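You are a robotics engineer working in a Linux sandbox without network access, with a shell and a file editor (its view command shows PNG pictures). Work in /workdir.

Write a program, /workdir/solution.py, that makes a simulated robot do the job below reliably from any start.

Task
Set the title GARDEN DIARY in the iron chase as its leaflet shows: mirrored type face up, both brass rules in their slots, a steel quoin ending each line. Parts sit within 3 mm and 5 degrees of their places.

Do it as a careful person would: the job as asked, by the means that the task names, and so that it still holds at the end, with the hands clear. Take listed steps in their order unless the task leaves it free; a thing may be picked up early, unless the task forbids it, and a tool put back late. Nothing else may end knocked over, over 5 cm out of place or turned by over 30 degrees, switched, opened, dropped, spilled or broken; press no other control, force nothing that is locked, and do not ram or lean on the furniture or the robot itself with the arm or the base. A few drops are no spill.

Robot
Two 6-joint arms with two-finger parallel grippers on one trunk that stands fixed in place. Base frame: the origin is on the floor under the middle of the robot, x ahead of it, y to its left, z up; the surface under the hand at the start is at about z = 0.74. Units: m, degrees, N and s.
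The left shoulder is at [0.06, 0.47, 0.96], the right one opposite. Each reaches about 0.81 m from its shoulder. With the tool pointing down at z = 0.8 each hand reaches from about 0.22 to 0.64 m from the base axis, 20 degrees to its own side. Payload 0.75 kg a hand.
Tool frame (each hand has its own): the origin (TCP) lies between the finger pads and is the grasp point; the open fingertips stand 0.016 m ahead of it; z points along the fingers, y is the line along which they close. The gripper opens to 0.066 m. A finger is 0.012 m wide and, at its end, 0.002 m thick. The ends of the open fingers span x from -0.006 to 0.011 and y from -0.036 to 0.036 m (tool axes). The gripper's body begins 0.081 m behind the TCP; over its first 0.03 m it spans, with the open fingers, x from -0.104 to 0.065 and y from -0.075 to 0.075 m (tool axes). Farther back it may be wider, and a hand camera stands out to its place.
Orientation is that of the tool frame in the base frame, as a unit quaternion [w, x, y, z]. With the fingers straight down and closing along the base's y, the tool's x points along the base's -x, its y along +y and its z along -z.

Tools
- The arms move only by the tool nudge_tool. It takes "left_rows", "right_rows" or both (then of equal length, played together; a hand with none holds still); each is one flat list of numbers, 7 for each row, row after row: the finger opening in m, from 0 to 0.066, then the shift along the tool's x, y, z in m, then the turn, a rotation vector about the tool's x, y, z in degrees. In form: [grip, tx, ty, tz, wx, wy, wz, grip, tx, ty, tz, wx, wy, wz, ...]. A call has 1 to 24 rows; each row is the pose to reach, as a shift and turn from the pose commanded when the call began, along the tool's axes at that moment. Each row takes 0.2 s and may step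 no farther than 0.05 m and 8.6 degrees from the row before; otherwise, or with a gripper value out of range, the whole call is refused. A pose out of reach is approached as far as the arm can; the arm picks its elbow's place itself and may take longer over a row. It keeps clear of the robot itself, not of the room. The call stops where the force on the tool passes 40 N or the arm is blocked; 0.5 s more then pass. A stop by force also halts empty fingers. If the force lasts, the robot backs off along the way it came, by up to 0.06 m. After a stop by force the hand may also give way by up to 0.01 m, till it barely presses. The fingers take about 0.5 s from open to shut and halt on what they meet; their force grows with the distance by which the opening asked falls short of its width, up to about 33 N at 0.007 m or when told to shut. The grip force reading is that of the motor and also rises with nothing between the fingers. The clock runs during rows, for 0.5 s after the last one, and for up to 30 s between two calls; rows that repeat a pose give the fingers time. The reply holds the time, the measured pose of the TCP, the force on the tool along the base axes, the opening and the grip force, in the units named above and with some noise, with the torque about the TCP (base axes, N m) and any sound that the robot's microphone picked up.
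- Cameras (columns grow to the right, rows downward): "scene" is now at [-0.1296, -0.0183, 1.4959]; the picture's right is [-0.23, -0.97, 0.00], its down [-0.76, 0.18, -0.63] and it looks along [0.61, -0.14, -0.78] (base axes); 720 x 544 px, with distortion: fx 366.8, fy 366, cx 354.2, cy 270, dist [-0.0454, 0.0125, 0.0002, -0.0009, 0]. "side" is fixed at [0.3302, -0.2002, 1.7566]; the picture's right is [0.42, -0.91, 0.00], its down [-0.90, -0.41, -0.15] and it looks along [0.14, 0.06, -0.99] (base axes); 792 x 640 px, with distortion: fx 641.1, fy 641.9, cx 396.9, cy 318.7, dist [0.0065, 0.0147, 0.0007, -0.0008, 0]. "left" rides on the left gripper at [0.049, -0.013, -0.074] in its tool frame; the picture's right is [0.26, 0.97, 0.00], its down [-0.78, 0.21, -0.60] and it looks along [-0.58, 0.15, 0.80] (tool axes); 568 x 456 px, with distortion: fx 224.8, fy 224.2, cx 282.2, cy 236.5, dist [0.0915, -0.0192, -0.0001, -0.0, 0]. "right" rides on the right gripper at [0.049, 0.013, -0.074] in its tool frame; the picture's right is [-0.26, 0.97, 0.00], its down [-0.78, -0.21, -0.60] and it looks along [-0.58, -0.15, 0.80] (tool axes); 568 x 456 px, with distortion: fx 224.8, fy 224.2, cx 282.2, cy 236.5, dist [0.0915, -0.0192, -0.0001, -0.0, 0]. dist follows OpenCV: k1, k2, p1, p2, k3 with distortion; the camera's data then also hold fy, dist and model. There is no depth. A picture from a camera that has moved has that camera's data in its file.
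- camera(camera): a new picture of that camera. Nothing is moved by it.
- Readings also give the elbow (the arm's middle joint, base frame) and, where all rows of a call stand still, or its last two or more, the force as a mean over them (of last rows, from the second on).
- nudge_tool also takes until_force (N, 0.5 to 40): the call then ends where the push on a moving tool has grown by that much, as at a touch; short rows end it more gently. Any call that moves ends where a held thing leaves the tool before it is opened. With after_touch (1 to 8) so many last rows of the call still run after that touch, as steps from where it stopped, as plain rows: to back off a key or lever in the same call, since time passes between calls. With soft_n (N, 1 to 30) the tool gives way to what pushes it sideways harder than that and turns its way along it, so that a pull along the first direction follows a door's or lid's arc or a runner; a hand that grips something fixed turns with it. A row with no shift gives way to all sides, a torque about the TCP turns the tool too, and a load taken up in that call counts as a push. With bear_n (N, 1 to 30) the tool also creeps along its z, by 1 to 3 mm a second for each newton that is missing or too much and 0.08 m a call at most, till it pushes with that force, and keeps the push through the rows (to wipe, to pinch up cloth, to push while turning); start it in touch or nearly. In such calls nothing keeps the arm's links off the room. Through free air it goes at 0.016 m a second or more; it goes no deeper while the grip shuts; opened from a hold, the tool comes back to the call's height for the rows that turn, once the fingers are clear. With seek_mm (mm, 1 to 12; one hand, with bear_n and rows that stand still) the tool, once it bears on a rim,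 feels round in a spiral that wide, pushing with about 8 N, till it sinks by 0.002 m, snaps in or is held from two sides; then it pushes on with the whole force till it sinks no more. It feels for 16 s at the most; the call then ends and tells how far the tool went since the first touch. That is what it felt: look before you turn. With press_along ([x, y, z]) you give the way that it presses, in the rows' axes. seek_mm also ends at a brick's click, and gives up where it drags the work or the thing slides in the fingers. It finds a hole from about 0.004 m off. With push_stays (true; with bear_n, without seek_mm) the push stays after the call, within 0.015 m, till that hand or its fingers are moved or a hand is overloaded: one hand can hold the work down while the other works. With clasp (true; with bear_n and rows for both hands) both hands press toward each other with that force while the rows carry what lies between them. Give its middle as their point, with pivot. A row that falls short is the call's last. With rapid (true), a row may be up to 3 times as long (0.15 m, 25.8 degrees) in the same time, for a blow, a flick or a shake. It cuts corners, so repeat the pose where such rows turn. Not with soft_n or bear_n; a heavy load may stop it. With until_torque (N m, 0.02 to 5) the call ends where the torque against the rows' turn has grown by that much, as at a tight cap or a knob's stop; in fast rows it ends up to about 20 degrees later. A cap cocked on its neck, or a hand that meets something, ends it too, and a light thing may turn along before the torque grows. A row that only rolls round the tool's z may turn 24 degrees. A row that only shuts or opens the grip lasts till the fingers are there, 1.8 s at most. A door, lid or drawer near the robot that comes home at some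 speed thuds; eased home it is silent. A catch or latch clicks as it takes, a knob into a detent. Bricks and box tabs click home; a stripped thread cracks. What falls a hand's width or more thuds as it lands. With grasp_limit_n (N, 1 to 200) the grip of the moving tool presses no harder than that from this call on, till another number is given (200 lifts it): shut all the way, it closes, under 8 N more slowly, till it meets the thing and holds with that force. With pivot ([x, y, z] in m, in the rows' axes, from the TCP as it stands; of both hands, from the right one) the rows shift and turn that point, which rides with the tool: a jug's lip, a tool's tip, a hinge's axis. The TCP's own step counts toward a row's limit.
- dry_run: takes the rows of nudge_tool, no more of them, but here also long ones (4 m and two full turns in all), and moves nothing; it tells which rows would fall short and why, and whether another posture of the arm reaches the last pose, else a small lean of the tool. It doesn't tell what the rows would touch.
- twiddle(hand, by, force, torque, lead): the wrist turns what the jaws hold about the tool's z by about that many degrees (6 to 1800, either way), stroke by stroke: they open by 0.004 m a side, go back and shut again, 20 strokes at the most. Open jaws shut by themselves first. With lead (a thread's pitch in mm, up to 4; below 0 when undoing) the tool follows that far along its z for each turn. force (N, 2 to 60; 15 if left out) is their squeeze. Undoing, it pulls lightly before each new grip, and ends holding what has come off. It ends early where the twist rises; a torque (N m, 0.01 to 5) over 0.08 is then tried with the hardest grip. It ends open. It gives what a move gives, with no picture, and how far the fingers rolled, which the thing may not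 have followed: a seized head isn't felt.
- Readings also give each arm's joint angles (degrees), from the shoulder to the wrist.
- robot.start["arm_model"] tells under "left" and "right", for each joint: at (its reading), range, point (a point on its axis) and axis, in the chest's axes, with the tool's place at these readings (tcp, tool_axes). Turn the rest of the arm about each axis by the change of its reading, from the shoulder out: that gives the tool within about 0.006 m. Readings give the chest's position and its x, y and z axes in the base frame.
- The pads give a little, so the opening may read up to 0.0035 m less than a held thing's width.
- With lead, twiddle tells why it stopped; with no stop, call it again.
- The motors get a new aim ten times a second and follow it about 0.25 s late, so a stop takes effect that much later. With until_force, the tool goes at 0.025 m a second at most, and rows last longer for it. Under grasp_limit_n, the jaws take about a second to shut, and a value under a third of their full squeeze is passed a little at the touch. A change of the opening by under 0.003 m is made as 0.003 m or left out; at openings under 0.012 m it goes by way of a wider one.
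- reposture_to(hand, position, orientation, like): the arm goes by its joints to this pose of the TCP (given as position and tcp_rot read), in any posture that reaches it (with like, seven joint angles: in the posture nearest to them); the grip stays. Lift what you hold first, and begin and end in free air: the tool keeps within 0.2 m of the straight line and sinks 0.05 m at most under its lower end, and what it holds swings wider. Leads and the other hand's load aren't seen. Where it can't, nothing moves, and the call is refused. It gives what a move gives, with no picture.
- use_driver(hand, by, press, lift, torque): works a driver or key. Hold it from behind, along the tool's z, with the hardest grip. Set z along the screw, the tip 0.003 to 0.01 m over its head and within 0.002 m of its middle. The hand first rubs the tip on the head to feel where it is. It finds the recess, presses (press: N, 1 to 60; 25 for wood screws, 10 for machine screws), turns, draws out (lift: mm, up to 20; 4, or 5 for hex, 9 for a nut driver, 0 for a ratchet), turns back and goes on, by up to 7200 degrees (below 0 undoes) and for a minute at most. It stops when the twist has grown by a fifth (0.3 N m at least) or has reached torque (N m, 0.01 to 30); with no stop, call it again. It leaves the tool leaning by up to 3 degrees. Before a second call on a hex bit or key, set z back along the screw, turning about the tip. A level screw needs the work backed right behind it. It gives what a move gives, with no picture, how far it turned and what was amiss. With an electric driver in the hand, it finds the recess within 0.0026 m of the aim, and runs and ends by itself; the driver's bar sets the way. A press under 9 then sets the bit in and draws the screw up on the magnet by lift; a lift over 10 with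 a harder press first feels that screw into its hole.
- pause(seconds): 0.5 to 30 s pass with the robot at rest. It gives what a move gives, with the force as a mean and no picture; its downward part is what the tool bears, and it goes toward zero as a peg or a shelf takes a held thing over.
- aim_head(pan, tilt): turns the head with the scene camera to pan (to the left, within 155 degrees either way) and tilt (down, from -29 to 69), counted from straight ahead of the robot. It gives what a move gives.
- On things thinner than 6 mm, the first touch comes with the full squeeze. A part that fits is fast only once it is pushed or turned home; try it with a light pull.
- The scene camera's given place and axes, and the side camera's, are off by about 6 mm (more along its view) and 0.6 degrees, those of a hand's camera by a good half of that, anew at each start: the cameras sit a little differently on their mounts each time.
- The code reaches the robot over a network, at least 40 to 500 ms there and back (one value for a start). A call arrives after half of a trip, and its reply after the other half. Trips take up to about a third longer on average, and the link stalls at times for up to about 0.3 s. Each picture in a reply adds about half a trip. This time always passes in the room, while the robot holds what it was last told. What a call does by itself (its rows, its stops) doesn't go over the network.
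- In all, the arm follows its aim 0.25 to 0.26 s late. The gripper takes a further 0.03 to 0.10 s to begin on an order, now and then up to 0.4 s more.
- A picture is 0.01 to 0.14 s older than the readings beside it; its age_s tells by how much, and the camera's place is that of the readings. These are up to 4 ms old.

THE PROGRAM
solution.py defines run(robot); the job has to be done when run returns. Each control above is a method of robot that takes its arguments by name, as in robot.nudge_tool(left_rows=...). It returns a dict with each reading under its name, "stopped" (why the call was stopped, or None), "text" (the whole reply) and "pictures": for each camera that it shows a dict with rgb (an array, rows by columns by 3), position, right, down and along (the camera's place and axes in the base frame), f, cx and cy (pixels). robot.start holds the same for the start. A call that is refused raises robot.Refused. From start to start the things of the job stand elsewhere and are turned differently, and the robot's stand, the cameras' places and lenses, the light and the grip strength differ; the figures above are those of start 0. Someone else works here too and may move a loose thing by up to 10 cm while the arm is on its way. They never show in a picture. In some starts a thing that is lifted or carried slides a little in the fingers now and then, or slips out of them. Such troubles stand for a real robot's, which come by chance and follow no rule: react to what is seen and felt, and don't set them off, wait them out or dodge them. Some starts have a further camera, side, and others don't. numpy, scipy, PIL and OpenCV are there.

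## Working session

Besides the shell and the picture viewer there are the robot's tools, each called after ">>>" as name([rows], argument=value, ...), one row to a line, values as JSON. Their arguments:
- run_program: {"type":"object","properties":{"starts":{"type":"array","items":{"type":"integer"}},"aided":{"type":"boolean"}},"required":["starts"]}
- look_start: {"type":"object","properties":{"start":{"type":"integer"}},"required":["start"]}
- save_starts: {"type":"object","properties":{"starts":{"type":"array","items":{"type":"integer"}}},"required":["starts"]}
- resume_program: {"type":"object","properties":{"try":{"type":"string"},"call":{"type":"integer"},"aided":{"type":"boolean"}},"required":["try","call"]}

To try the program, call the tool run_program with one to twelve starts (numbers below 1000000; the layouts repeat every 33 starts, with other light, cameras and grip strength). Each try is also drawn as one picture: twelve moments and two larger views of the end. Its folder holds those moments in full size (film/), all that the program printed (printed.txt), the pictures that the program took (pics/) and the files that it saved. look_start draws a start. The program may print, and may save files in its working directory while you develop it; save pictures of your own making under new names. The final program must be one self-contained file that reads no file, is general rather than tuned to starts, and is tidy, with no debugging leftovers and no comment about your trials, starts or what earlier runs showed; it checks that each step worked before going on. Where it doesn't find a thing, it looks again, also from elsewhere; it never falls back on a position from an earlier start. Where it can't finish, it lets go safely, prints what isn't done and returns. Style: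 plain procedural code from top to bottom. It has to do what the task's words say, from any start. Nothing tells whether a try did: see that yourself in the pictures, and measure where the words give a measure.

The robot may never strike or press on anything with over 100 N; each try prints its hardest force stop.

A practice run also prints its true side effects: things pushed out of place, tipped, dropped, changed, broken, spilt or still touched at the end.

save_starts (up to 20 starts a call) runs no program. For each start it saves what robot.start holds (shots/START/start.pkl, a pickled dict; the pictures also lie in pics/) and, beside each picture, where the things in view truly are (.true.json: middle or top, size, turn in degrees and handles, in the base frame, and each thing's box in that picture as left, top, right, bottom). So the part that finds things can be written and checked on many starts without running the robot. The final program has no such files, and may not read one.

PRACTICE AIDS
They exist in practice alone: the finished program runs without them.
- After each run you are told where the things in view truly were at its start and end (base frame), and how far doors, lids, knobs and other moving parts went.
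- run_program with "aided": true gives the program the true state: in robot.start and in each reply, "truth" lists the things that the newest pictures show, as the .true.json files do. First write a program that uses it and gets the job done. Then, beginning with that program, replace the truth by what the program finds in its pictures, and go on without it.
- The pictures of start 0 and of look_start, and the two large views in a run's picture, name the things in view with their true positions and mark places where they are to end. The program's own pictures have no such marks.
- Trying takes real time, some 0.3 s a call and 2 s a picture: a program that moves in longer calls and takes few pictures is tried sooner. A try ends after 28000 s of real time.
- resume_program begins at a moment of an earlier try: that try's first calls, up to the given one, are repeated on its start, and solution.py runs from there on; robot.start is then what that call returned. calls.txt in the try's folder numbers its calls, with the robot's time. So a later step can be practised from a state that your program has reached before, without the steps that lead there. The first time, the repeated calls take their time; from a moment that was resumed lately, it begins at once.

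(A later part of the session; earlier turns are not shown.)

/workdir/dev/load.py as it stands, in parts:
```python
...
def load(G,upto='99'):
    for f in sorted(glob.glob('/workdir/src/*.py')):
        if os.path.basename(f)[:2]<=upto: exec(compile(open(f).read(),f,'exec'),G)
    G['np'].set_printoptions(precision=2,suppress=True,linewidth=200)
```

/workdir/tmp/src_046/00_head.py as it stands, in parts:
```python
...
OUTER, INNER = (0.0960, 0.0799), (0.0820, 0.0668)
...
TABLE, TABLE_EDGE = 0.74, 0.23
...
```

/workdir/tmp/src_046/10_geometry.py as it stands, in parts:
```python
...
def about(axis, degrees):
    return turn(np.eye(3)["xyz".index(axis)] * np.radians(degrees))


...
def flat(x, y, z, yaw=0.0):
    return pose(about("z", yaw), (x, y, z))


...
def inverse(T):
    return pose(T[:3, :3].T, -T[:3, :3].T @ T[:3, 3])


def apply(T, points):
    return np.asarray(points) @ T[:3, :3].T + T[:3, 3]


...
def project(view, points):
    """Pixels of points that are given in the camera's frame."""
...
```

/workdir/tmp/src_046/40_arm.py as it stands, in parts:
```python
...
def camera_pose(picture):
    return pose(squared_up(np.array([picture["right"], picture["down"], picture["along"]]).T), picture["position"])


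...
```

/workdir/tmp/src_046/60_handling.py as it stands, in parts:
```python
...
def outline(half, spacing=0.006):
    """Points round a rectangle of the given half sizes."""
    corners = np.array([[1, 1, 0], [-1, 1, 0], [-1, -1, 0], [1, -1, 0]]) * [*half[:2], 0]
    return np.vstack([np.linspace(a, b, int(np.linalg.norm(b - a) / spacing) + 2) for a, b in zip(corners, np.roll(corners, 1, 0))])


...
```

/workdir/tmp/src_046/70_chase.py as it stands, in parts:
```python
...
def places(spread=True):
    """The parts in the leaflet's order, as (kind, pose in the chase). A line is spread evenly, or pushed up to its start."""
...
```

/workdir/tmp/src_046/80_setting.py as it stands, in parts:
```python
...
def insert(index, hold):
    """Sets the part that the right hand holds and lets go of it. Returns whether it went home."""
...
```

>>> run_program(starts=[412,413,414,415,416,417,418,419,420,421,422,423])

```text
start 412: the program ran to its end; ended at 1270 s after 558 calls; force stops 0; side effects: none; picture: runs/046_start412/film.png
truly, at the start (base frame, m): iron chase middle [0.457, -0.16, 0.748], turned -165.0 degrees; letter g type middle [0.477, 0.116, 0.756], turned -94.0 degrees; letter a type middle [0.461, -0.327, 0.756], turned -96.0 degrees; letter r type middle [0.546, 0.063, 0.756], turned -96.0 degrees; letter d type middle [0.529, -0.381, 0.756], turned -85.0 degrees; letter e type middle [0.408, 0.169, 0.756], turned -85.0 degrees; letter n type middle [0.393, -0.38, 0.756], turned -91.0 degrees; leaf ornament middle [0.392, -0.434, 0.756], turned -97.0 degrees; letter d type middle [0.41, 0.061, 0.756], turned -90.0 degrees; letter i type middle [0.529, -0.327, 0.756], turned -86.0 degrees; letter a type middle [0.476,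 0.17, 0.756], turned -88.0 degrees; letter r type middle [0.46, -0.435, 0.756], turned -92.0 degrees; letter y type middle [0.409, 0.115, 0.756], turned -89.0 degrees; leaf ornament middle [0.461, -0.381, 0.756], turned -92.0 degrees; brass rule middle [0.482, -0.485, 0.756], turned 0.0 degrees; steel quoin middle [0.478, 0.062, 0.755], turned -93.0 degrees
truly, at the end (base frame, m): iron chase middle [0.456, -0.16, 0.748], turned -165.0 degrees; letter g type middle [0.395, -0.204, 0.758], turned -165.0 degrees; letter a type middle [0.421, -0.197, 0.758], turned -165.0 degrees; letter r type middle [0.457, -0.131, 0.758], turned -165.0 degrees; letter d type middle [0.464, -0.186, 0.758], turned -165.0 degrees; letter e type middle [0.484, -0.181, 0.758], turned -165.0 degrees; letter n type middle [0.509, -0.175, 0.758], turned -165.0 degrees; leaf ornament middle [0.378, -0.152, 0.758], turned -165.0 degrees; letter d type middle [0.397, -0.147, 0.758], turned -165.0 degrees; letter i type middle [0.415, -0.143, 0.758], turned -165.0 degrees; letter a type middle [0.434, -0.138, 0.758], turned -165.0 degrees; letter r type middle [0.444, -0.191, 0.758], turned -165.0 degrees; letter y type middle [0.48, -0.126, 0.758], turned -165.0 degrees; leaf ornament middle [0.499, -0.121, 0.758], turned -165.0 degrees; brass rule middle [0.473, -0.221, 0.758], turned -165.0 degrees; steel quoin middle [0.518, -0.115, 0.757], turned -165.0 degrees
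All parts are set.

start 413: the program ran to its end; ended at 993 s after 462 calls; force stops 0; side effects: none; picture: runs/046_start413/film.png
truly, at the start (base frame, m): iron chase middle [0.466, -0.163, 0.748], turned -91.0 degrees; letter g type middle [0.522, 0.107, 0.756], turned -90.0 degrees; letter a type middle [0.408, -0.366, 0.756], turned -77.0 degrees; letter r type middle [0.594, 0.059, 0.756], turned -92.0 degrees; letter d type middle [0.49, -0.395, 0.756], turned -66.0 degrees; letter e type middle [0.45, 0.155, 0.756], turned -82.0 degrees; letter n type middle [0.361, -0.439, 0.756], turned -72.0 degrees; leaf ornament middle [0.379, -0.49, 0.756], turned -78.0 degrees; letter d type middle [0.459, 0.048, 0.756], turned -86.0 degrees; letter i type middle [0.472, -0.344, 0.756], turned -67.0 degrees; letter a type middle [0.518, 0.161, 0.756], turned -84.0 degrees; letter r type middle [0.443, -0.468, 0.756], turned -73.0 degrees; letter y type middle [0.454, 0.101, 0.756], turned -85.0 degrees; leaf ornament middle [0.426, -0.417, 0.756], turned -73.0 degrees; brass rule middle [0.48, -0.508, 0.756], turned 19.0 degrees; steel quoin middle [0.527, 0.053, 0.755], turned -89.0 degrees
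truly, at the end (base frame, m): iron chase middle [0.466, -0.163, 0.748], turned -91.0 degrees; letter g type middle [0.492, -0.233, 0.758], turned -91.0 degrees; letter a type middle [0.492, -0.207, 0.758], turned -91.0 degrees; letter r type middle [0.439, -0.154, 0.758], turned -91.0 degrees; letter d type middle [0.493, -0.162, 0.758], turned -91.0 degrees; letter e type middle [0.494, -0.141, 0.758], turned -91.0 degrees; letter n type middle [0.494, -0.116, 0.758], turned -91.0 degrees; leaf ornament middle [0.437, -0.236, 0.758], turned -91.0 degrees; letter d type middle [0.438, -0.216, 0.758], turned -91.0 degrees; letter i type middle [0.438, -0.198, 0.758], turned -91.0 degrees; letter a type middle [0.439, -0.177, 0.758], turned -91.0 degrees; letter r type middle [0.493, -0.183, 0.758], turned -91.0 degrees; letter y type middle [0.439, -0.133, 0.758], turned -91.0 degrees; leaf ornament middle [0.44, -0.111, 0.758], turned -91.0 degrees; brass rule middle [0.529, -0.164, 0.758], turned 89.0 degrees; steel quoin middle [0.441, -0.091, 0.757], turned -91.0 degrees
All parts are set.

start 414: the program ran to its end; ended at 1264 s after 565 calls; force stops 0; side effects: none; picture: runs/046_start414/film.png
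truly, at the start (base frame, m): iron chase middle [0.507, -0.101, 0.748], turned 9.0 degrees; letter g type middle [0.579, 0.118, 0.756], turned -100.0 degrees; letter a type middle [0.445, -0.262, 0.756], turned -93.0 degrees; letter r type middle [0.642, 0.058, 0.756], turned -102.0 degrees; letter d type middle [0.516, -0.312, 0.756], turned -81.0 degrees; letter e type middle [0.517, 0.178, 0.756], turned -91.0 degrees; letter n type middle [0.38, -0.319, 0.756], turned -88.0 degrees; leaf ornament middle [0.383, -0.373, 0.756], turned -93.0 degrees; letter d type middle [0.507, 0.07, 0.756], turned -95.0 degrees; letter i type middle [0.513, -0.258, 0.756], turned -83.0 degrees; letter a type middle [0.584, 0.172, 0.756], turned -94.0 degrees; letter r type middle [0.451, -0.369, 0.756], turned -89.0 degrees; letter y type middle [0.512, 0.124, 0.756], turned -95.0 degrees; leaf ornament middle [0.448, -0.315, 0.756], turned -89.0 degrees; brass rule middle [0.476, -0.418, 0.756], turned 3.0 degrees; steel quoin middle [0.575, 0.064, 0.755], turned -99.0 degrees
truly, at the end (base frame, m): iron chase middle [0.371, -0.14, 0.748], turned 6.0 degrees; letter g type middle [0.437, -0.105, 0.758], turned 6.0 degrees; letter a type middle [0.412, -0.108, 0.758], turned 6.0 degrees; letter r type middle [0.365, -0.168, 0.758], turned 6.0 degrees; letter d type middle [0.367, -0.113, 0.758], turned 6.0 degrees; letter e type middle [0.346, -0.115, 0.758], turned 6.0 degrees; letter n type middle [0.322, -0.118, 0.758], turned 6.0 degrees; leaf ornament middle [0.447, -0.159, 0.758], turned 6.0 degrees; letter d type middle [0.427, -0.161, 0.758], turned 6.0 degrees; letter i type middle [0.409, -0.163, 0.758], turned 6.0 degrees; letter a type middle [0.389, -0.165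, 0.758], turned 6.0 degrees; letter r type middle [0.388, -0.11, 0.758], turned 6.0 degrees; letter y type middle [0.342, -0.17, 0.758], turned 6.0 degrees; leaf ornament middle [0.323, -0.173, 0.758], turned 6.0 degrees; brass rule middle [0.365, -0.078, 0.758], turned -174.0 degrees; steel quoin middle [0.304, -0.175, 0.757], turned 6.0 degrees
All parts are set.

start 415: the program ran to its end; ended at 1274 s after 509 calls; force stops 0; side effects: none; picture: runs/046_start415/film.png
truly, at the start (base frame, m): iron chase middle [0.522, -0.103, 0.748], turned -90.0 degrees; letter g type middle [0.509, 0.15, 0.756], turned -92.0 degrees; letter a type middle [0.517, -0.319, 0.756], turned -82.0 degrees; letter r type middle [0.58, 0.099, 0.756], turned -94.0 degrees; letter d type middle [0.596, -0.355, 0.756], turned -71.0 degrees; letter e type middle [0.439, 0.201, 0.756], turned -84.0 degrees; letter n type middle [0.464, -0.387, 0.756], turned -78.0 degrees; leaf ornament middle [0.476, -0.439, 0.756], turned -83.0 degrees; letter d type middle [0.444, 0.093, 0.756], turned -88.0 degrees; letter i type middle [0.583, -0.303, 0.756], turned -72.0 degrees; letter a type middle [0.507, 0.204, 0.756], turned -86.0 degrees; letter r type middle [0.542, -0.424, 0.756], turned -78.0 degrees; letter y type middle [0.442, 0.147, 0.756], turned -88.0 degrees; leaf ornament middle [0.53, -0.371, 0.756], turned -78.0 degrees; brass rule middle [0.575, -0.467, 0.756], turned 13.0 degrees; steel quoin middle [0.512, 0.096, 0.755], turned -92.0 degrees
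truly, at the end (base frame, m): iron chase middle [0.435, -0.164, 0.748], turned -93.0 degrees; letter g type middle [0.459, -0.235, 0.758], turned -93.0 degrees; letter a type middle [0.46, -0.209, 0.758], turned -93.0 degrees; letter r type middle [0.408, -0.155, 0.758], turned -93.0 degrees; letter d type middle [0.462, -0.164, 0.758], turned -93.0 degrees; letter e type middle [0.463, -0.144, 0.758], turned -93.0 degrees; letter n type middle [0.464, -0.119, 0.758], turned -93.0 degrees; leaf ornament middle [0.404, -0.237, 0.758], turned -93.0 degrees; letter d type middle [0.405, -0.216, 0.758], turned -93.0 degrees; letter i type middle [0.406, -0.199, 0.758], turned -93.0 degrees; letter a type middle [0.407, -0.178, 0.758], turned -93.0 degrees; letter r type middle [0.461, -0.186, 0.758], turned -93.0 degrees; letter y type middle [0.409, -0.131, 0.758], turned -93.0 degrees; leaf ornament middle [0.41, -0.111, 0.758], turned -93.0 degrees; brass rule middle [0.497, -0.167, 0.758], turned 87.0 degrees; steel quoin middle [0.411, -0.092, 0.757], turned -93.0 degrees
All parts are set.

start 416: the program ran to its end; ended at 1264 s after 553 calls; force stops 0; side effects: none; picture: runs/046_start416/film.png
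truly, at the start (base frame, m): iron chase middle [0.439, -0.113, 0.748], turned 0.0 degrees; letter g type middle [0.566, 0.123, 0.756], turned -99.0 degrees; letter a type middle [0.589, -0.287, 0.756], turned -109.0 degrees; letter r type middle [0.63, 0.064, 0.756], turned -101.0 degrees; letter d type middle [0.642, -0.356, 0.756], turned -98.0 degrees; letter e type middle [0.502, 0.182, 0.756], turned -91.0 degrees; letter n type middle [0.51, -0.324, 0.756], turned -105.0 degrees; leaf ornament middle [0.498, -0.376, 0.756], turned -110.0 degrees; letter d type middle [0.494, 0.074, 0.756], turned -95.0 degrees; letter i type middle [0.655, -0.303, 0.756], turned -99.0 degrees; letter a type middle [0.57, 0.177, 0.756], turned -93.0 degrees; letter r type middle [0.564, -0.392, 0.756], turned -105.0 degrees; letter y type middle [0.498, 0.128, 0.756], turned -94.0 degrees; leaf ornament middle [0.576, -0.34, 0.756], turned -105.0 degrees; brass rule middle [0.573, -0.446, 0.756], turned -14.0 degrees; steel quoin middle [0.562, 0.069, 0.755], turned -98.0 degrees
truly, at the end (base frame, m): iron chase middle [0.409, -0.146, 0.748], turned 2.0 degrees; letter g type middle [0.478, -0.116, 0.758], turned 2.0 degrees; letter a type middle [0.452, -0.117, 0.758], turned 2.0 degrees; letter r type middle [0.401, -0.174, 0.758], turned 2.0 degrees; letter d type middle [0.407, -0.118, 0.758], turned 2.0 degrees; letter e type middle [0.386, -0.119, 0.758], turned 2.0 degrees; letter n type middle [0.363, -0.12, 0.758], turned 2.0 degrees; leaf ornament middle [0.483, -0.171, 0.758], turned 2.0 degrees; letter d type middle [0.463, -0.171, 0.758], turned 2.0 degrees; letter i type middle [0.445, -0.172, 0.758], turned 2.0 degrees; letter a type middle [0.425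, -0.173, 0.758], turned 2.0 degrees; letter r type middle [0.428, -0.118, 0.758], turned 2.0 degrees; letter y type middle [0.378, -0.174, 0.758], turned 2.0 degrees; leaf ornament middle [0.358, -0.175, 0.758], turned 2.0 degrees; brass rule middle [0.406, -0.084, 0.758], turned 2.0 degrees; steel quoin middle [0.339, -0.176, 0.757], turned 2.0 degrees
All parts are set.

start 417: the program ran to its end; ended at 949 s after 485 calls; force stops 0; side effects: none; picture: runs/046_start417/film.png
truly, at the start (base frame, m): iron chase middle [0.516, -0.145, 0.748], turned -93.0 degrees; letter g type middle [0.437, 0.105, 0.756], turned -110.0 degrees; letter a type middle [0.519, -0.357, 0.756], turned -102.0 degrees; letter r type middle [0.488, 0.035, 0.756], turned -112.0 degrees; letter d type middle [0.581, -0.418, 0.756], turned -91.0 degrees; letter e type middle [0.386, 0.175, 0.756], turned -102.0 degrees; letter n type middle [0.445, -0.403, 0.756], turned -97.0 degrees; leaf ornament middle [0.439, -0.456, 0.756], turned -103.0 degrees; letter d type middle [0.357, 0.071, 0.756], turned -106.0 degrees; letter i type middle [0.586, -0.364, 0.756], turned -92.0 degrees; letter a type middle [0.451, 0.157, 0.756], turned -104.0 degrees; letter r type middle [0.507, -0.464, 0.756], turned -98.0 degrees; letter y type middle [0.371, 0.123, 0.756], turned -105.0 degrees; leaf ornament middle [0.513, -0.41, 0.756], turned -98.0 degrees; brass rule middle [0.523, -0.516, 0.756], turned -6.0 degrees; steel quoin middle [0.423, 0.053, 0.755], turned -109.0 degrees
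truly, at the end (base frame, m): iron chase middle [0.437, -0.186, 0.748], turned -97.0 degrees; letter g type middle [0.455, -0.259, 0.758], turned -97.0 degrees; letter a type middle [0.458, -0.233, 0.758], turned -97.0 degrees; letter r type middle [0.411, -0.174, 0.758], turned -97.0 degrees; letter d type middle [0.464, -0.188, 0.758], turned -97.0 degrees; letter e type middle [0.467, -0.168, 0.758], turned -97.0 degrees; letter n type middle [0.47, -0.143, 0.758], turned -97.0 degrees; leaf ornament middle [0.401, -0.256, 0.758], turned -97.0 degrees; letter d type middle [0.403, -0.236, 0.758], turned -97.0 degrees; letter i type middle [0.405, -0.218, 0.758], turned -97.0 degrees; letter a type middle [0.408, -0.198, 0.758], turned -97.0 degrees; letter r type middle [0.461, -0.209, 0.758], turned -97.0 degrees; letter y type middle [0.414, -0.151, 0.758], turned -97.0 degrees; leaf ornament middle [0.416, -0.132, 0.758], turned -97.0 degrees; brass rule middle [0.499, -0.194, 0.758], turned -97.0 degrees; steel quoin middle [0.419, -0.112, 0.757], turned -97.0 degrees
All parts are set.

start 418: the program ran to its end; ended at 1206 s after 504 calls; force stops 0; side effects: none; picture: runs/046_start418/film.png
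truly, at the start (base frame, m): iron chase middle [0.625, -0.153, 0.748], turned 101.0 degrees; letter g type middle [0.511, 0.096, 0.756], turned -83.0 degrees; letter a type middle [0.541, -0.318, 0.756], turned -98.0 degrees; letter r type middle [0.588, 0.057, 0.756], turned -85.0 degrees; letter d type middle [0.607, -0.375, 0.756], turned -87.0 degrees; letter e type middle [0.433, 0.135, 0.756], turned -74.0 degrees; letter n type middle [0.471, -0.369, 0.756], turned -94.0 degrees; leaf ornament middle [0.469, -0.423, 0.756], turned -99.0 degrees; letter d type middle [0.455, 0.029, 0.756], turned -78.0 degrees; letter i type middle [0.609, -0.321, 0.756], turned -88.0 degrees; letter a type middle [0.499, 0.149, 0.756], turned -76.0 degrees; letter r type middle [0.537, -0.426, 0.756], turned -94.0 degrees; letter y type middle [0.444, 0.082, 0.756], turned -78.0 degrees; leaf ornament middle [0.539, -0.372, 0.756], turned -94.0 degrees; brass rule middle [0.557, -0.476, 0.756], turned -2.0 degrees; steel quoin middle [0.522, 0.043, 0.755], turned -82.0 degrees
truly, at the end (base frame, m): iron chase middle [0.412, -0.161, 0.748], turned 98.0 degrees; letter g type middle [0.376, -0.095, 0.758], turned 98.0 degrees; letter a type middle [0.379, -0.121, 0.758], turned 98.0 degrees; letter r type middle [0.44, -0.165, 0.758], turned 98.0 degrees; letter d type middle [0.385, -0.165, 0.758], turned 98.0 degrees; letter e type middle [0.388, -0.186, 0.758], turned 98.0 degrees; letter n type middle [0.391, -0.21, 0.758], turned 97.0 degrees; leaf ornament middle [0.43, -0.084, 0.758], turned 98.0 degrees; letter d type middle [0.432, -0.104, 0.758], turned 98.0 degrees; letter i type middle [0.434, -0.122, 0.758], turned 98.0 degrees; letter a type middle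 [0.437, -0.142, 0.758], turned 98.0 degrees; letter r type middle [0.382, -0.144, 0.758], turned 98.0 degrees; letter y type middle [0.443, -0.188, 0.758], turned 98.0 degrees; leaf ornament middle [0.446, -0.207, 0.758], turned 98.0 degrees; brass rule middle [0.35, -0.168, 0.758], turned 98.0 degrees; steel quoin middle [0.448, -0.226, 0.757], turned 98.0 degrees
All parts are set.

start 419: the program ran to its end; ended at 1212 s after 559 calls; force stops 0; side effects: none; picture: runs/046_start419/film.png
truly, at the start (base frame, m): iron chase middle [0.488, -0.154, 0.748], turned -172.0 degrees; letter g type middle [0.5, 0.117, 0.756], turned -89.0 degrees; letter a type middle [0.49, -0.344, 0.756], turned -85.0 degrees; letter r type middle [0.573, 0.07, 0.756], turned -91.0 degrees; letter d type middle [0.567, -0.384, 0.756], turned -74.0 degrees; letter e type middle [0.427, 0.164, 0.756], turned -80.0 degrees; letter n type middle [0.433, -0.41, 0.756], turned -80.0 degrees; leaf ornament middle [0.443, -0.463, 0.756], turned -86.0 degrees; letter d type middle [0.438, 0.056, 0.756], turned -84.0 degrees; letter i type middle [0.557, -0.331, 0.756], turned -75.0 degrees; letter a type middle [0.494, 0.171, 0.756], turned -83.0 degrees; letter r type middle [0.51, -0.45, 0.756], turned -81.0 degrees; letter y type middle [0.432, 0.11, 0.756], turned -84.0 degrees; leaf ornament middle [0.5, -0.397, 0.756], turned -81.0 degrees; brass rule middle [0.541, -0.495, 0.756], turned 11.0 degrees; steel quoin middle [0.505, 0.063, 0.755], turned -88.0 degrees
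truly, at the end (base frame, m): iron chase middle [0.441, -0.184, 0.748], turned -173.0 degrees; letter g type middle [0.375, -0.22, 0.758], turned -173.0 degrees; letter a type middle [0.401, -0.217, 0.758], turned -173.0 degrees; letter r type middle [0.446, -0.156, 0.758], turned -173.0 degrees; letter d type middle [0.446, -0.211, 0.758], turned -173.0 degrees; letter e type middle [0.466, -0.209, 0.758], turned -173.0 degrees; letter n type middle [0.491, -0.205, 0.758], turned -173.0 degrees; leaf ornament middle [0.364, -0.166, 0.758], turned -173.0 degrees; letter d type middle [0.384, -0.164, 0.758], turned -173.0 degrees; letter i type middle [0.402, -0.161, 0.758], turned -173.0 degrees; letter a type middle [0.422, -0.159, 0.758], turned -173.0 degrees; letter r type middle [0.424, -0.214, 0.758], turned -173.0 degrees; letter y type middle [0.469, -0.153, 0.758], turned -173.0 degrees; leaf ornament middle [0.488, -0.151, 0.758], turned -173.0 degrees; brass rule middle [0.449, -0.246, 0.758], turned 7.0 degrees; steel quoin middle [0.508, -0.148, 0.757], turned -173.0 degrees
All parts are set.

start 420: the program ran to its end; ended at 1037 s after 506 calls; force stops 0; side effects: none; picture: runs/046_start420/film.png
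truly, at the start (base frame, m): iron chase middle [0.514, -0.158, 0.748], turned -96.0 degrees; letter g type middle [0.485, 0.088, 0.756], turned -88.0 degrees; letter a type middle [0.473, -0.347, 0.756], turned -92.0 degrees; letter r type middle [0.558, 0.042, 0.756], turned -90.0 degrees; letter d type middle [0.544, -0.397, 0.756], turned -81.0 degrees; letter e type middle [0.411, 0.135, 0.756], turned -80.0 degrees; letter n type middle [0.408, -0.405, 0.756], turned -88.0 degrees; leaf ornament middle [0.412, -0.459, 0.756], turned -93.0 degrees; letter d type middle [0.423, 0.027, 0.756], turned -84.0 degrees; letter i type middle [0.541, -0.344, 0.756], turned -82.0 degrees; letter a type middle [0.479, 0.142, 0.756], turned -82.0 degrees; letter r type middle [0.479, -0.455, 0.756], turned -88.0 degrees; letter y type middle [0.417, 0.081, 0.756], turned -84.0 degrees; leaf ornament middle [0.476, -0.401, 0.756], turned -88.0 degrees; brass rule middle [0.504, -0.504, 0.756], turned 3.0 degrees; steel quoin middle [0.491, 0.035, 0.755], turned -88.0 degrees
truly, at the end (base frame, m): iron chase middle [0.44, -0.187, 0.748], turned -99.0 degrees; letter g type middle [0.457, -0.26, 0.758], turned -98.0 degrees; letter a type middle [0.461, -0.235, 0.758], turned -98.0 degrees; letter r type middle [0.414, -0.175, 0.758], turned -99.0 degrees; letter d type middle [0.467, -0.19, 0.758], turned -98.0 degrees; letter e type middle [0.471, -0.169, 0.758], turned -98.0 degrees; letter n type middle [0.474, -0.145, 0.758], turned -99.0 degrees; leaf ornament middle [0.402, -0.256, 0.758], turned -99.0 degrees; letter d type middle [0.405, -0.236, 0.758], turned -99.0 degrees; letter i type middle [0.408, -0.218, 0.758], turned -99.0 degrees; letter a type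 middle [0.411, -0.198, 0.758], turned -99.0 degrees; letter r type middle [0.464, -0.211, 0.758], turned -98.0 degrees; letter y type middle [0.418, -0.152, 0.758], turned -99.0 degrees; leaf ornament middle [0.421, -0.132, 0.758], turned -99.0 degrees; brass rule middle [0.502, -0.196, 0.758], turned 81.0 degrees; steel quoin middle [0.424, -0.113, 0.757], turned -99.0 degrees
All parts are set.

start 421: the program ran to its end; ended at 1015 s after 510 calls; force stops 0; side effects: none; picture: runs/046_start421/film.png
truly, at the start (base frame, m): iron chase middle [0.585, -0.084, 0.748], turned -3.0 degrees; letter g type middle [0.508, 0.14, 0.756], turned -75.0 degrees; letter a type middle [0.543, -0.247, 0.756], turned -93.0 degrees; letter r type middle [0.59, 0.112, 0.756], turned -77.0 degrees; letter d type middle [0.613, -0.297, 0.756], turned -82.0 degrees; letter e type middle [0.426, 0.169, 0.756], turned -67.0 degrees; letter n type middle [0.477, -0.304, 0.756], turned -88.0 degrees; leaf ornament middle [0.48, -0.358, 0.756], turned -94.0 degrees; letter d type middle [0.461, 0.067, 0.756], turned -71.0 degrees; letter i type middle [0.61, -0.243, 0.756], turned -83.0 degrees; letter a type middle [0.49, 0.191, 0.756], turned -69.0 degrees; letter r type middle [0.548, -0.354, 0.756], turned -89.0 degrees; letter y type middle [0.443, 0.118, 0.756], turned -71.0 degrees; leaf ornament middle [0.545, -0.3, 0.756], turned -89.0 degrees; brass rule middle [0.572, -0.403, 0.756], turned 3.0 degrees; steel quoin middle [0.525, 0.089, 0.755], turned -75.0 degrees
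truly, at the end (base frame, m): iron chase middle [0.36, -0.124, 0.748], turned -8.0 degrees; letter g type middle [0.433, -0.107, 0.758], turned -8.0 degrees; letter a type middle [0.407, -0.103, 0.758], turned -8.0 degrees; letter r type middle [0.347, -0.15, 0.758], turned -8.0 degrees; letter d type middle [0.362, -0.097, 0.758], turned -8.0 degrees; letter e type middle [0.341, -0.094, 0.758], turned -8.0 degrees; letter n type middle [0.317, -0.091, 0.758], turned -8.0 degrees; leaf ornament middle [0.429, -0.161, 0.758], turned -8.0 degrees; letter d type middle [0.409, -0.159, 0.758], turned -8.0 degrees; letter i type middle [0.391, -0.156, 0.758], turned -8.0 degrees; letter a type middle [0.371, -0.153, 0.758], turned -8.0 degrees; letter r type middle [0.383, -0.1, 0.758], turned -8.0 degrees; letter y type middle [0.324, -0.147, 0.758], turned -8.0 degrees; leaf ornament middle [0.305, -0.144, 0.758], turned -8.0 degrees; brass rule middle [0.368, -0.063, 0.758], turned 172.0 degrees; steel quoin middle [0.286, -0.142, 0.757], turned -8.0 degrees
All parts are set.

start 422: the program ran to its end; ended at 930 s after 455 calls; force stops 0; side effects: none; picture: runs/046_start422/film.png
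truly, at the start (base frame, m): iron chase middle [0.461, -0.144, 0.748], turned -94.0 degrees; letter g type middle [0.506, 0.077, 0.756], turned -89.0 degrees; letter a type middle [0.484, -0.333, 0.756], turned -111.0 degrees; letter r type middle [0.579, 0.03, 0.756], turned -91.0 degrees; letter d type middle [0.535, -0.404, 0.756], turned -100.0 degrees; letter e type middle [0.433, 0.124, 0.756], turned -81.0 degrees; letter n type middle [0.404, -0.367, 0.756], turned -107.0 degrees; leaf ornament middle [0.39, -0.42, 0.756], turned -112.0 degrees; letter d type middle [0.444, 0.017, 0.756], turned -85.0 degrees; letter i type middle [0.55, -0.352, 0.756], turned -101.0 degrees; letter a type middle [0.501, 0.131, 0.756], turned -83.0 degrees; letter r type middle [0.455, -0.438, 0.756], turned -107.0 degrees; letter y type middle [0.439, 0.071, 0.756], turned -84.0 degrees; leaf ornament middle [0.47, -0.386, 0.756], turned -107.0 degrees; brass rule middle [0.463, -0.492, 0.756], turned -15.0 degrees; steel quoin middle [0.511, 0.023, 0.755], turned -89.0 degrees
truly, at the end (base frame, m): iron chase middle [0.461, -0.144, 0.748], turned -94.0 degrees; letter g type middle [0.484, -0.216, 0.758], turned -94.0 degrees; letter a type middle [0.485, -0.19, 0.758], turned -94.0 degrees; letter r type middle [0.434, -0.134, 0.758], turned -94.0 degrees; letter d type middle [0.488, -0.145, 0.758], turned -94.0 degrees; letter e type middle [0.489, -0.124, 0.758], turned -94.0 degrees; letter n type middle [0.491, -0.099, 0.758], turned -94.0 degrees; leaf ornament middle [0.429, -0.216, 0.758], turned -94.0 degrees; letter d type middle [0.43, -0.196, 0.758], turned -94.0 degrees; letter i type middle [0.431, -0.178, 0.758], turned -94.0 degrees; letter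 a type middle [0.433, -0.158, 0.758], turned -94.0 degrees; letter r type middle [0.487, -0.166, 0.758], turned -94.0 degrees; letter y type middle [0.436, -0.111, 0.758], turned -94.0 degrees; leaf ornament middle [0.437, -0.091, 0.758], turned -94.0 degrees; brass rule middle [0.523, -0.148, 0.758], turned -94.0 degrees; steel quoin middle [0.438, -0.072, 0.757], turned -94.0 degrees
All parts are set.

start 423: the program ran to its end; ended at 948 s after 470 calls; force stops 0; side effects: none; picture: runs/046_start423/film.png
truly, at the start (base frame, m): iron chase middle [0.49, -0.142, 0.748], turned -12.0 degrees; letter g type middle [0.474, 0.092, 0.756], turned -98.0 degrees; letter a type middle [0.541, -0.314, 0.756], turned -99.0 degrees; letter r type middle [0.538, 0.033, 0.756], turned -100.0 degrees; letter d type middle [0.605, -0.372, 0.756], turned -88.0 degrees; letter e type middle [0.409, 0.15, 0.756], turned -90.0 degrees; letter n type middle [0.47, -0.363, 0.756], turned -95.0 degrees; leaf ornament middle [0.466, -0.417, 0.756], turned -100.0 degrees; letter d type middle [0.402, 0.042, 0.756], turned -94.0 degrees; letter i type middle [0.609, -0.318, 0.756], turned -89.0 degrees; letter a type middle [0.477, 0.145, 0.756], turned -92.0 degrees; letter r type middle [0.534, -0.421, 0.756], turned -95.0 degrees; letter y type middle [0.406, 0.096, 0.756], turned -94.0 degrees; leaf ornament middle [0.538, -0.368, 0.756], turned -95.0 degrees; brass rule middle [0.553, -0.473, 0.756], turned -4.0 degrees; steel quoin middle [0.47, 0.038, 0.755], turned -98.0 degrees
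truly, at the end (base frame, m): iron chase middle [0.414, -0.158, 0.748], turned -16.0 degrees; letter g type middle [0.489, -0.151, 0.758], turned -16.0 degrees; letter a type middle [0.464, -0.144, 0.758], turned -16.0 degrees; letter r type middle [0.399, -0.182, 0.758], turned -16.0 degrees; letter d type middle [0.42, -0.132, 0.758], turned -16.0 degrees; letter e type middle [0.401, -0.126, 0.758], turned -16.0 degrees; letter n type middle [0.378, -0.12, 0.758], turned -16.0 degrees; leaf ornament middle [0.478, -0.204, 0.758], turned -16.0 degrees; letter d type middle [0.459, -0.199, 0.758], turned -16.0 degrees; letter i type middle [0.441, -0.194, 0.758], turned -16.0 degrees; letter a type middle [0.422, -0.189, 0.758], turned -16.0 degrees; letter r type middle [0.441, -0.137, 0.758], turned -16.0 degrees; letter y type middle [0.377, -0.176, 0.758], turned -16.0 degrees; leaf ornament middle [0.358, -0.171, 0.758], turned -16.0 degrees; brass rule middle [0.432, -0.098, 0.758], turned -16.0 degrees; steel quoin middle [0.339, -0.165, 0.757], turned -15.0 degrees
All parts are set.
```

```bash
cd /workdir && export OPENBLAS_NUM_THREADS=1 && cat > tmp/end046.txt <<'E'
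412 456 -160 -165 395 -204 421 -197 457 -131 464 -186 484 -181 509 -175 378 -152 397 -147 415 -143 434 -138 444 -191 480 -126 499 -121 473 -221 518 -115
413 466 -163 -91 492 -233 492 -207 439 -154 493 -162 494 -141 494 -116 437 -236 438 -216 438 -198 439 -177 493 -183 439 -133 440 -111 529 -164 441 -91
414 371 -140 6 437 -105 412 -108 365 -168 367 -113 346 -115 322 -118 447 -159 427 -161 409 -163 389 -165 388 -110 342 -170 323 -173 365 -78 304 -175
415 435 -164 -93 459 -235 460 -209 408 -155 462 -164 463 -144 464 -119 404 -237 405 -216 406 -199 407 -178 461 -186 409 -131 410 -111 497 -167 411 -92
416 409 -146 2 478 -116 452 -117 401 -174 407 -118 386 -119 363 -120 483 -171 463 -171 445 -172 425 -173 428 -118 378 -174 358 -175 406 -84 339 -176
417 437 -186 -97 455 -259 458 -233 411 -174 464 -188 467 -168 470 -143 401 -256 403 -236 405 -218 408 -198 461 -209 414 -151 416 -132 499 -194 419 -112
418 412 -161 98 376 -95 379 -121 440 -165 385 -165 388 -186 391 -210 430 -84 432 -104 434 -122 437 -142 382 -144 443 -188 446 -207 350 -168 448 -226
419 441 -184 -173 375 -220 401 -217 446 -156 446 -211 466 -209 491 -205 364 -166 384 -164 402 -161 422 -159 424 -214 469 -153 488 -151 449 -246 508 -148
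420 440 -187 -99 457 -260 461 -235 414 -175 467 -190 471 -169 474 -145 402 -256 405 -236 408 -218 411 -198 464 -211 418 -152 421 -132 502 -196 424 -113
421 360 -124 -8 433 -107 407 -103 347 -150 362 -97 341 -94 317 -91 429 -161 409 -159 391 -156 371 -153 383 -100 324 -147 305 -144 368 -63 286 -142
422 461 -144 -94 484 -216 485 -190 434 -134 488 -145 489 -124 491 -99 429 -216 430 -196 431 -178 433 -158 487 -166 436 -111 437 -91 523 -148 438 -72
423 414 -158 -16 489 -151 464 -144 399 -182 420 -132 401 -126 378 -120 478 -204 459 -199 441 -194 422 -189 441 -137 377 -176 358 -171 432 -98 339 -165
E
cat > dev/meas.py <<'E'
import sys;sys.path.insert(0,'/workdir/dev');from load import *;load(globals(),'99')
idx=[0,1,10,3,4,5,6,7,8,9,2,11,12,13,16]
P=np.array([places()[i][1][:2,3] for i in idx])*1000;K=np.array([places(False)[i][1][:2,3] for i in idx])*1000
print('kinds',[places()[i][0] for i in idx]);print('even-packed',(K-P)[:,0])
for l in open(sys.argv[1]):
    v=np.array(l.split(),float);c,yaw,p=v[1:3],v[3],v[4:].reshape(-1,2)
    a=min(np.arange(yaw-.5,yaw+.51,.05),key=lambda a:np.var((((p-c)@about('z',a)[:2,:2])-P)[:,1]))
    d=(p-c)@about('z',a)[:2,:2]-P
    print(int(v[0]),'du',' '.join('%4.1f'%x for x in d[:,0]),'| max dv %.1f  max %.1f'%(np.abs(d[:,1]).max(),np.linalg.norm(d,axis=1).max()))
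E
python dev/meas.py tmp/end046.txt; head -c 600 runs/046_start412/calls.txt; echo; grep -c -i "left the tool" runs/046_*/calls.txt; ls runs/046_start412/pics | tail -6; cat runs/046_start412/pics/$(ls runs/046_start412/pics | grep json | tail -1) | head -c 700
```

```text
kinds ['G', 'A', 'R', 'D', 'E', 'N', 'leaf', 'D', 'I', 'A', 'R', 'Y', 'leaf', 'rule', 'quoin']
even-packed [0.36 0.73 1.83 1.45 1.81 2.18 0.37 0.73 1.1  1.47 1.09 2.2  2.57 0.   2.93]
412 du  0.6  0.0  1.9  1.5  1.8 -1.3  0.4  1.0  0.9  1.8  0.3 -0.6 -0.6 -1.2 -0.7 | max dv 0.9  max 1.9
413 du -0.0  0.3  1.7  1.1  1.0 -1.4  0.5  0.8  1.1  0.6  0.3  1.8 -0.6 -0.4 -0.8 | max dv 0.8  max 1.8
414 du  0.1  1.2  1.0  1.7  1.6 -0.0  0.3  0.5  0.6  1.1  1.2 -1.0 -0.6  0.9  0.1 | max dv 0.8  max 1.7
415 du  0.4  0.7  2.3  1.5  2.4 -0.1  1.2  0.5  1.8  1.3  1.7 -0.6 -1.0  0.1 -0.2 | max dv 0.5  max 2.4
416 du  0.6  0.9  1.1  1.7  1.6  1.2 -0.1  0.3  0.5  1.1  0.9 -0.8 -1.2 -0.8 -0.4 | max dv 0.6  max 1.8
417 du  0.7  0.8  1.5  1.3  2.0 -0.6  0.9  1.1  1.3  1.6  0.7 -0.6 -0.1  0.1 -0.5 | max dv 0.7  max 2.0
418 du  0.7  0.8  2.5  2.3  2.0  0.4  0.9  1.1  1.2  1.6  1.7  0.3  0.7  1.2  1.5 | max dv 0.5  max 2.5
419 du  0.5  0.7  1.6  1.1  2.0 -0.8  1.0  1.3  1.3  1.8  1.5 -0.5  0.0 -0.2 -0.3 | max dv 0.5  max 2.0
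420 du  0.2  1.2  2.1  1.6  1.2 -0.4  0.8  0.9  0.9  1.3  1.1 -0.1 -0.8 -0.4 -0.1 | max dv 0.6  max 2.1
421 du  0.6  0.6  0.7  1.0  0.8 -0.9  0.2  0.5  0.5  0.9  0.5 -1.4 -1.0 -0.4 -0.2 | max dv 0.9  max 1.4
422 du  1.0  1.3  1.8  2.0  1.9 -0.6  0.8  1.1  1.3  1.8  1.2 -0.2 -0.6  0.0  0.2 | max dv 0.8  max 2.1
423 du  0.9  1.2  2.1  1.5  2.5  1.3  0.9  1.6  1.2  2.1  1.3  0.4  0.3  1.1  0.3 | max dv 0.8  max 2.5
1 3.7 s nudge_tool
2 7.4 s nudge_tool
3 8.8 s aim_head
4 9.0 s camera
5 14.5 s nudge_tool
6 15.8 s nudge_tool
7 16.1 s camera
8 19.1 s nudge_tool
9 19.4 s camera
10 22.8 s nudge_tool
11 23.1 s camera
12 26.1 s nudge_tool
13 26.3 s camera
14 29.4 s nudge_tool
15 29.6 s camera
16 32.9 s nudge_tool
17 33.1 s camera
18 36.2 s nudge_tool
19 36.4 s camera
20 51.8 s nudge_tool
21 56.2 s nudge_tool
22 56.4 s camera
23 59.3 s nudge_tool
24 59.5 s camera
25 63.0 s nudge_tool
26 63.2 s camera
27 66.2 s nudge_tool
28 66.5 s camera
29 69.5 s nudge_tool
30 69.8 s camera
31 73.1 s nudge_tool
32 73.3 s camera
runs/046_start412/calls.txt:0
runs/046_start413/calls.txt:0
runs/046_start414/calls.txt:0
runs/046_start415/calls.txt:0
runs/046_start416/calls.txt:0
runs/046_start417/calls.txt:0
runs/046_start418/calls.txt:0
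runs/046_start419/calls.txt:0
runs/046_start420/calls.txt:0
runs/046_start421/calls.txt:0
runs/046_start422/calls.txt:0
runs/046_start423/calls.txt:0
602_right.json
602_right.png
604_right.json
604_right.png
606_right.json
606_right.png
{"position": [0.5458, -0.1238, 0.8896], "right": [-0.0259, -0.9996, 0.0089], "down": [-0.8167, 0.0262, 0.5765], "along": [-0.5765, 0.0076, -0.8171], "f": 224.8, "cx": 282.2, "cy": 236.5, "fy": 224.2, "dist": [0.0915, -0.0192, -0.0001, -0.0, 0], "model": "radial", "age_s": 0.085}
```

```bash
cd /workdir && export OPENBLAS_NUM_THREADS=1 && awk '{$1="";$2="";$3="";print}' runs/046_*/calls.txt | sort | uniq -c | sort -rn | head -8; cat > dev/endp.py <<'E'
# endp.py ENDFILE RUNNO : the two slanted end views (rules) of each run, from pics/ only
import sys;sys.path.insert(0,'/workdir/dev');from load import *;load(globals(),'99');import json
ims=[]
for l in open(sys.argv[1]):
    v=np.array(l.split(),float);d='/workdir/runs/%s_start%d/pics/'%(sys.argv[2],v[0]);C=flat(v[1]/1000,v[2]/1000,TABLE,v[3])
    fs=sorted(glob.glob(d+'*_right.json'),key=lambda f:int(os.path.basename(f).split('_')[0]))[-16:];c=[]
    for f in fs:
        j=json.load(open(f));T=camera_pose(j);c.append((T[2,3],f,j,T))
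    for _,f,j,T in sorted(sorted(c,key=lambda x:-x[0])[:2],key=lambda x:x[1]):
        im=cv2.imread(f[:-4]+'png');P=project(j,apply(inverse(T)@C,outline(OUTER)+[0,0,0.02]));x0,y0=np.clip(P.min(0)-22,0,None).astype(int);x1,y1=(P.max(0)+22).astype(int)
        k=im[y0:y1,x0:x1];s=min(375/k.shape[1],300/k.shape[0]);k=cv2.resize(k,None,fx=s,fy=s,interpolation=cv2.INTER_CUBIC)[:300,:375]
        o=np.zeros((300,375,3),np.uint8);o[:k.shape[0],:k.shape[1]]=k;cv2.putText(o,'%d %s'%(v[0],os.path.basename(f)[:3]),(5,20),0,.6,(0,255,0),2);ims.append(o)
while len(ims)%12: ims.append(ims[0]*0)
for n in range(0,len(ims),12): cv2.imwrite('/workdir/tmp/a%d.png'%(n//12+1),np.vstack([np.hstack(ims[k:k+4]) for k in range(n,n+12,4)]))
E
python dev/endp.py tmp/end046.txt 046
```

```text
   4825    nudge_tool
   1299    camera
     12    aim_head
```

View /workdir/tmp/a1.png

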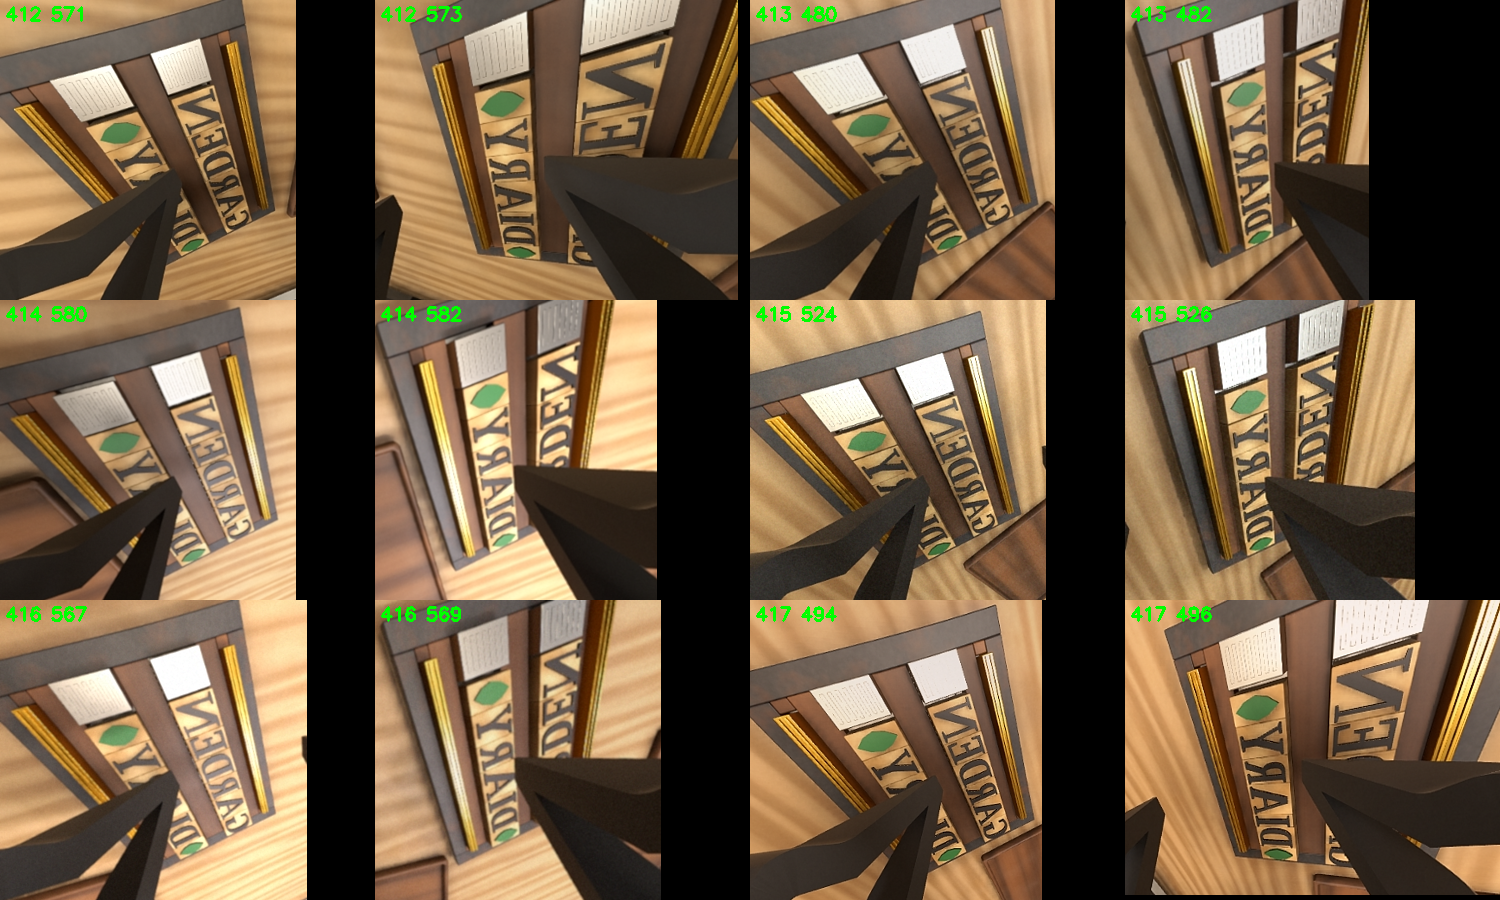

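View /workdir/tmp/a2.png

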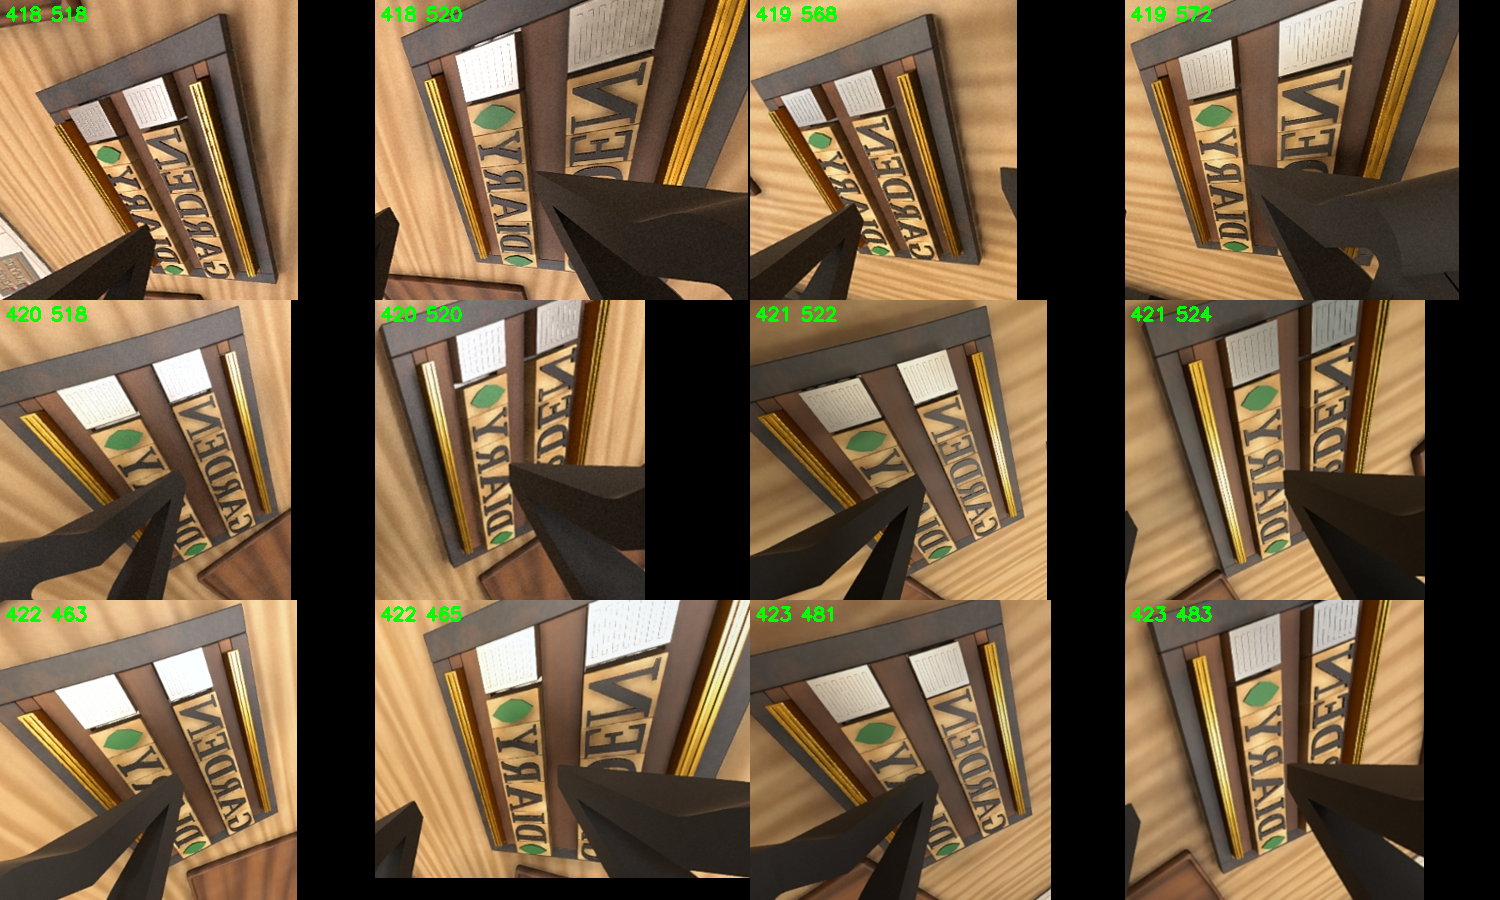

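```bash
cd /workdir && export OPENBLAS_NUM_THREADS=1 && cat > dev/slips.py <<'E'
# slips.py RUN : pictures in mid-job that look like searches (camera 0.2 m from a spot on the table, off the usual hover heights)
import sys;sys.path.insert(0,'/workdir/dev');from load import *;load(globals(),'99');import json
for d in sorted(x for a in sys.argv[1:] for x in glob.glob('/workdir/runs/%s*'%a)):
    fs=sorted(glob.glob(d+'/pics/*_right.json')+glob.glob(d+'/pics/*_left.json'),key=lambda f:int(os.path.basename(f).split('_')[0]))
    out=[]
    for f in fs[18:-14]:
        T=camera_pose(json.load(open(f)));s=apply(T,[0,-0.55*0.2,0.835*0.2]);b=os.path.basename(f)
        if s[2]>0.745 or T[2,3]>0.935: out.append('%s%s(%.0f,%.0f|%.0f)'%(b.split('_')[0],b.split('_')[1][0],s[0]*100,s[1]*100,s[2]*1000))
    print(os.path.basename(d)[9:],len(fs),' '.join(out))
E
python dev/slips.py 045_start400 045_start402 045_start403 045_start407 045_start409 | cut -c1-420; echo; python dev/slips.py 046 | cut -c1-420
```

```text
400 104 064r(42,-19|762)
402 115 052r(51,-40|739) 055r(62,-40|796) 057r(58,-40|810) 060r(59,-34|764) 062r(57,-44|758) 065r(38,4|763) 067r(53,-10|760) 085r(41,-16|769) 433l(46,22|767) 460r(41,-15|768)
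403 115 055r(53,-38|785) 057r(48,-38|804) 060r(49,-32|751) 062r(46,-42|753) 065r(43,9|753) 067r(49,-11|758) 085r(35,-11|761) 486r(26,-4|769)
407 117 415r(40,-43|773) 490r(38,-11|765) 539l(50,9|775) 561r(28,-1|775)
409 115 053r(58,-15|759) 056r(57,-16|805) 073r(43,-18|762) 221r(43,-18|759) 372r(43,-18|758) 447r(43,-18|757) 480r(43,-18|757)

412 112 
413 100 371r(55,-8|747)
414 124 052r(41,-36|738) 055r(52,-36|791) 057r(48,-36|805) 060r(49,-30|757) 062r(46,-39|755) 065r(51,6|758) 067r(50,-13|760) 085r(37,-14|764) 443r(37,-15|764) 480r(28,-0|747) 483r(32,-2|764) 485r(32,-1|764)
415 105 065r(43,-17|760)
416 116 052r(55,-38|737) 055r(64,-39|781) 057r(59,-39|799) 060r(61,-33|753) 062r(59,-44|756) 065r(50,7|750) 067r(42,-13|763) 081r(40,-16|761)
417 106 064r(43,-20|761)
418 114 070r(41,-15|764) 214r(42,-16|760) 366r(41,-16|761) 415r(41,-16|758) 468r(29,-3|769) 481r(41,-16|759)
419 108 063r(44,-18|755) 464r(44,-17|755)
420 108 064r(44,-20|757)
421 111 071r(36,-13|763) 203r(36,-13|761)
422 102 
423 105 064r(41,-16|760)
```

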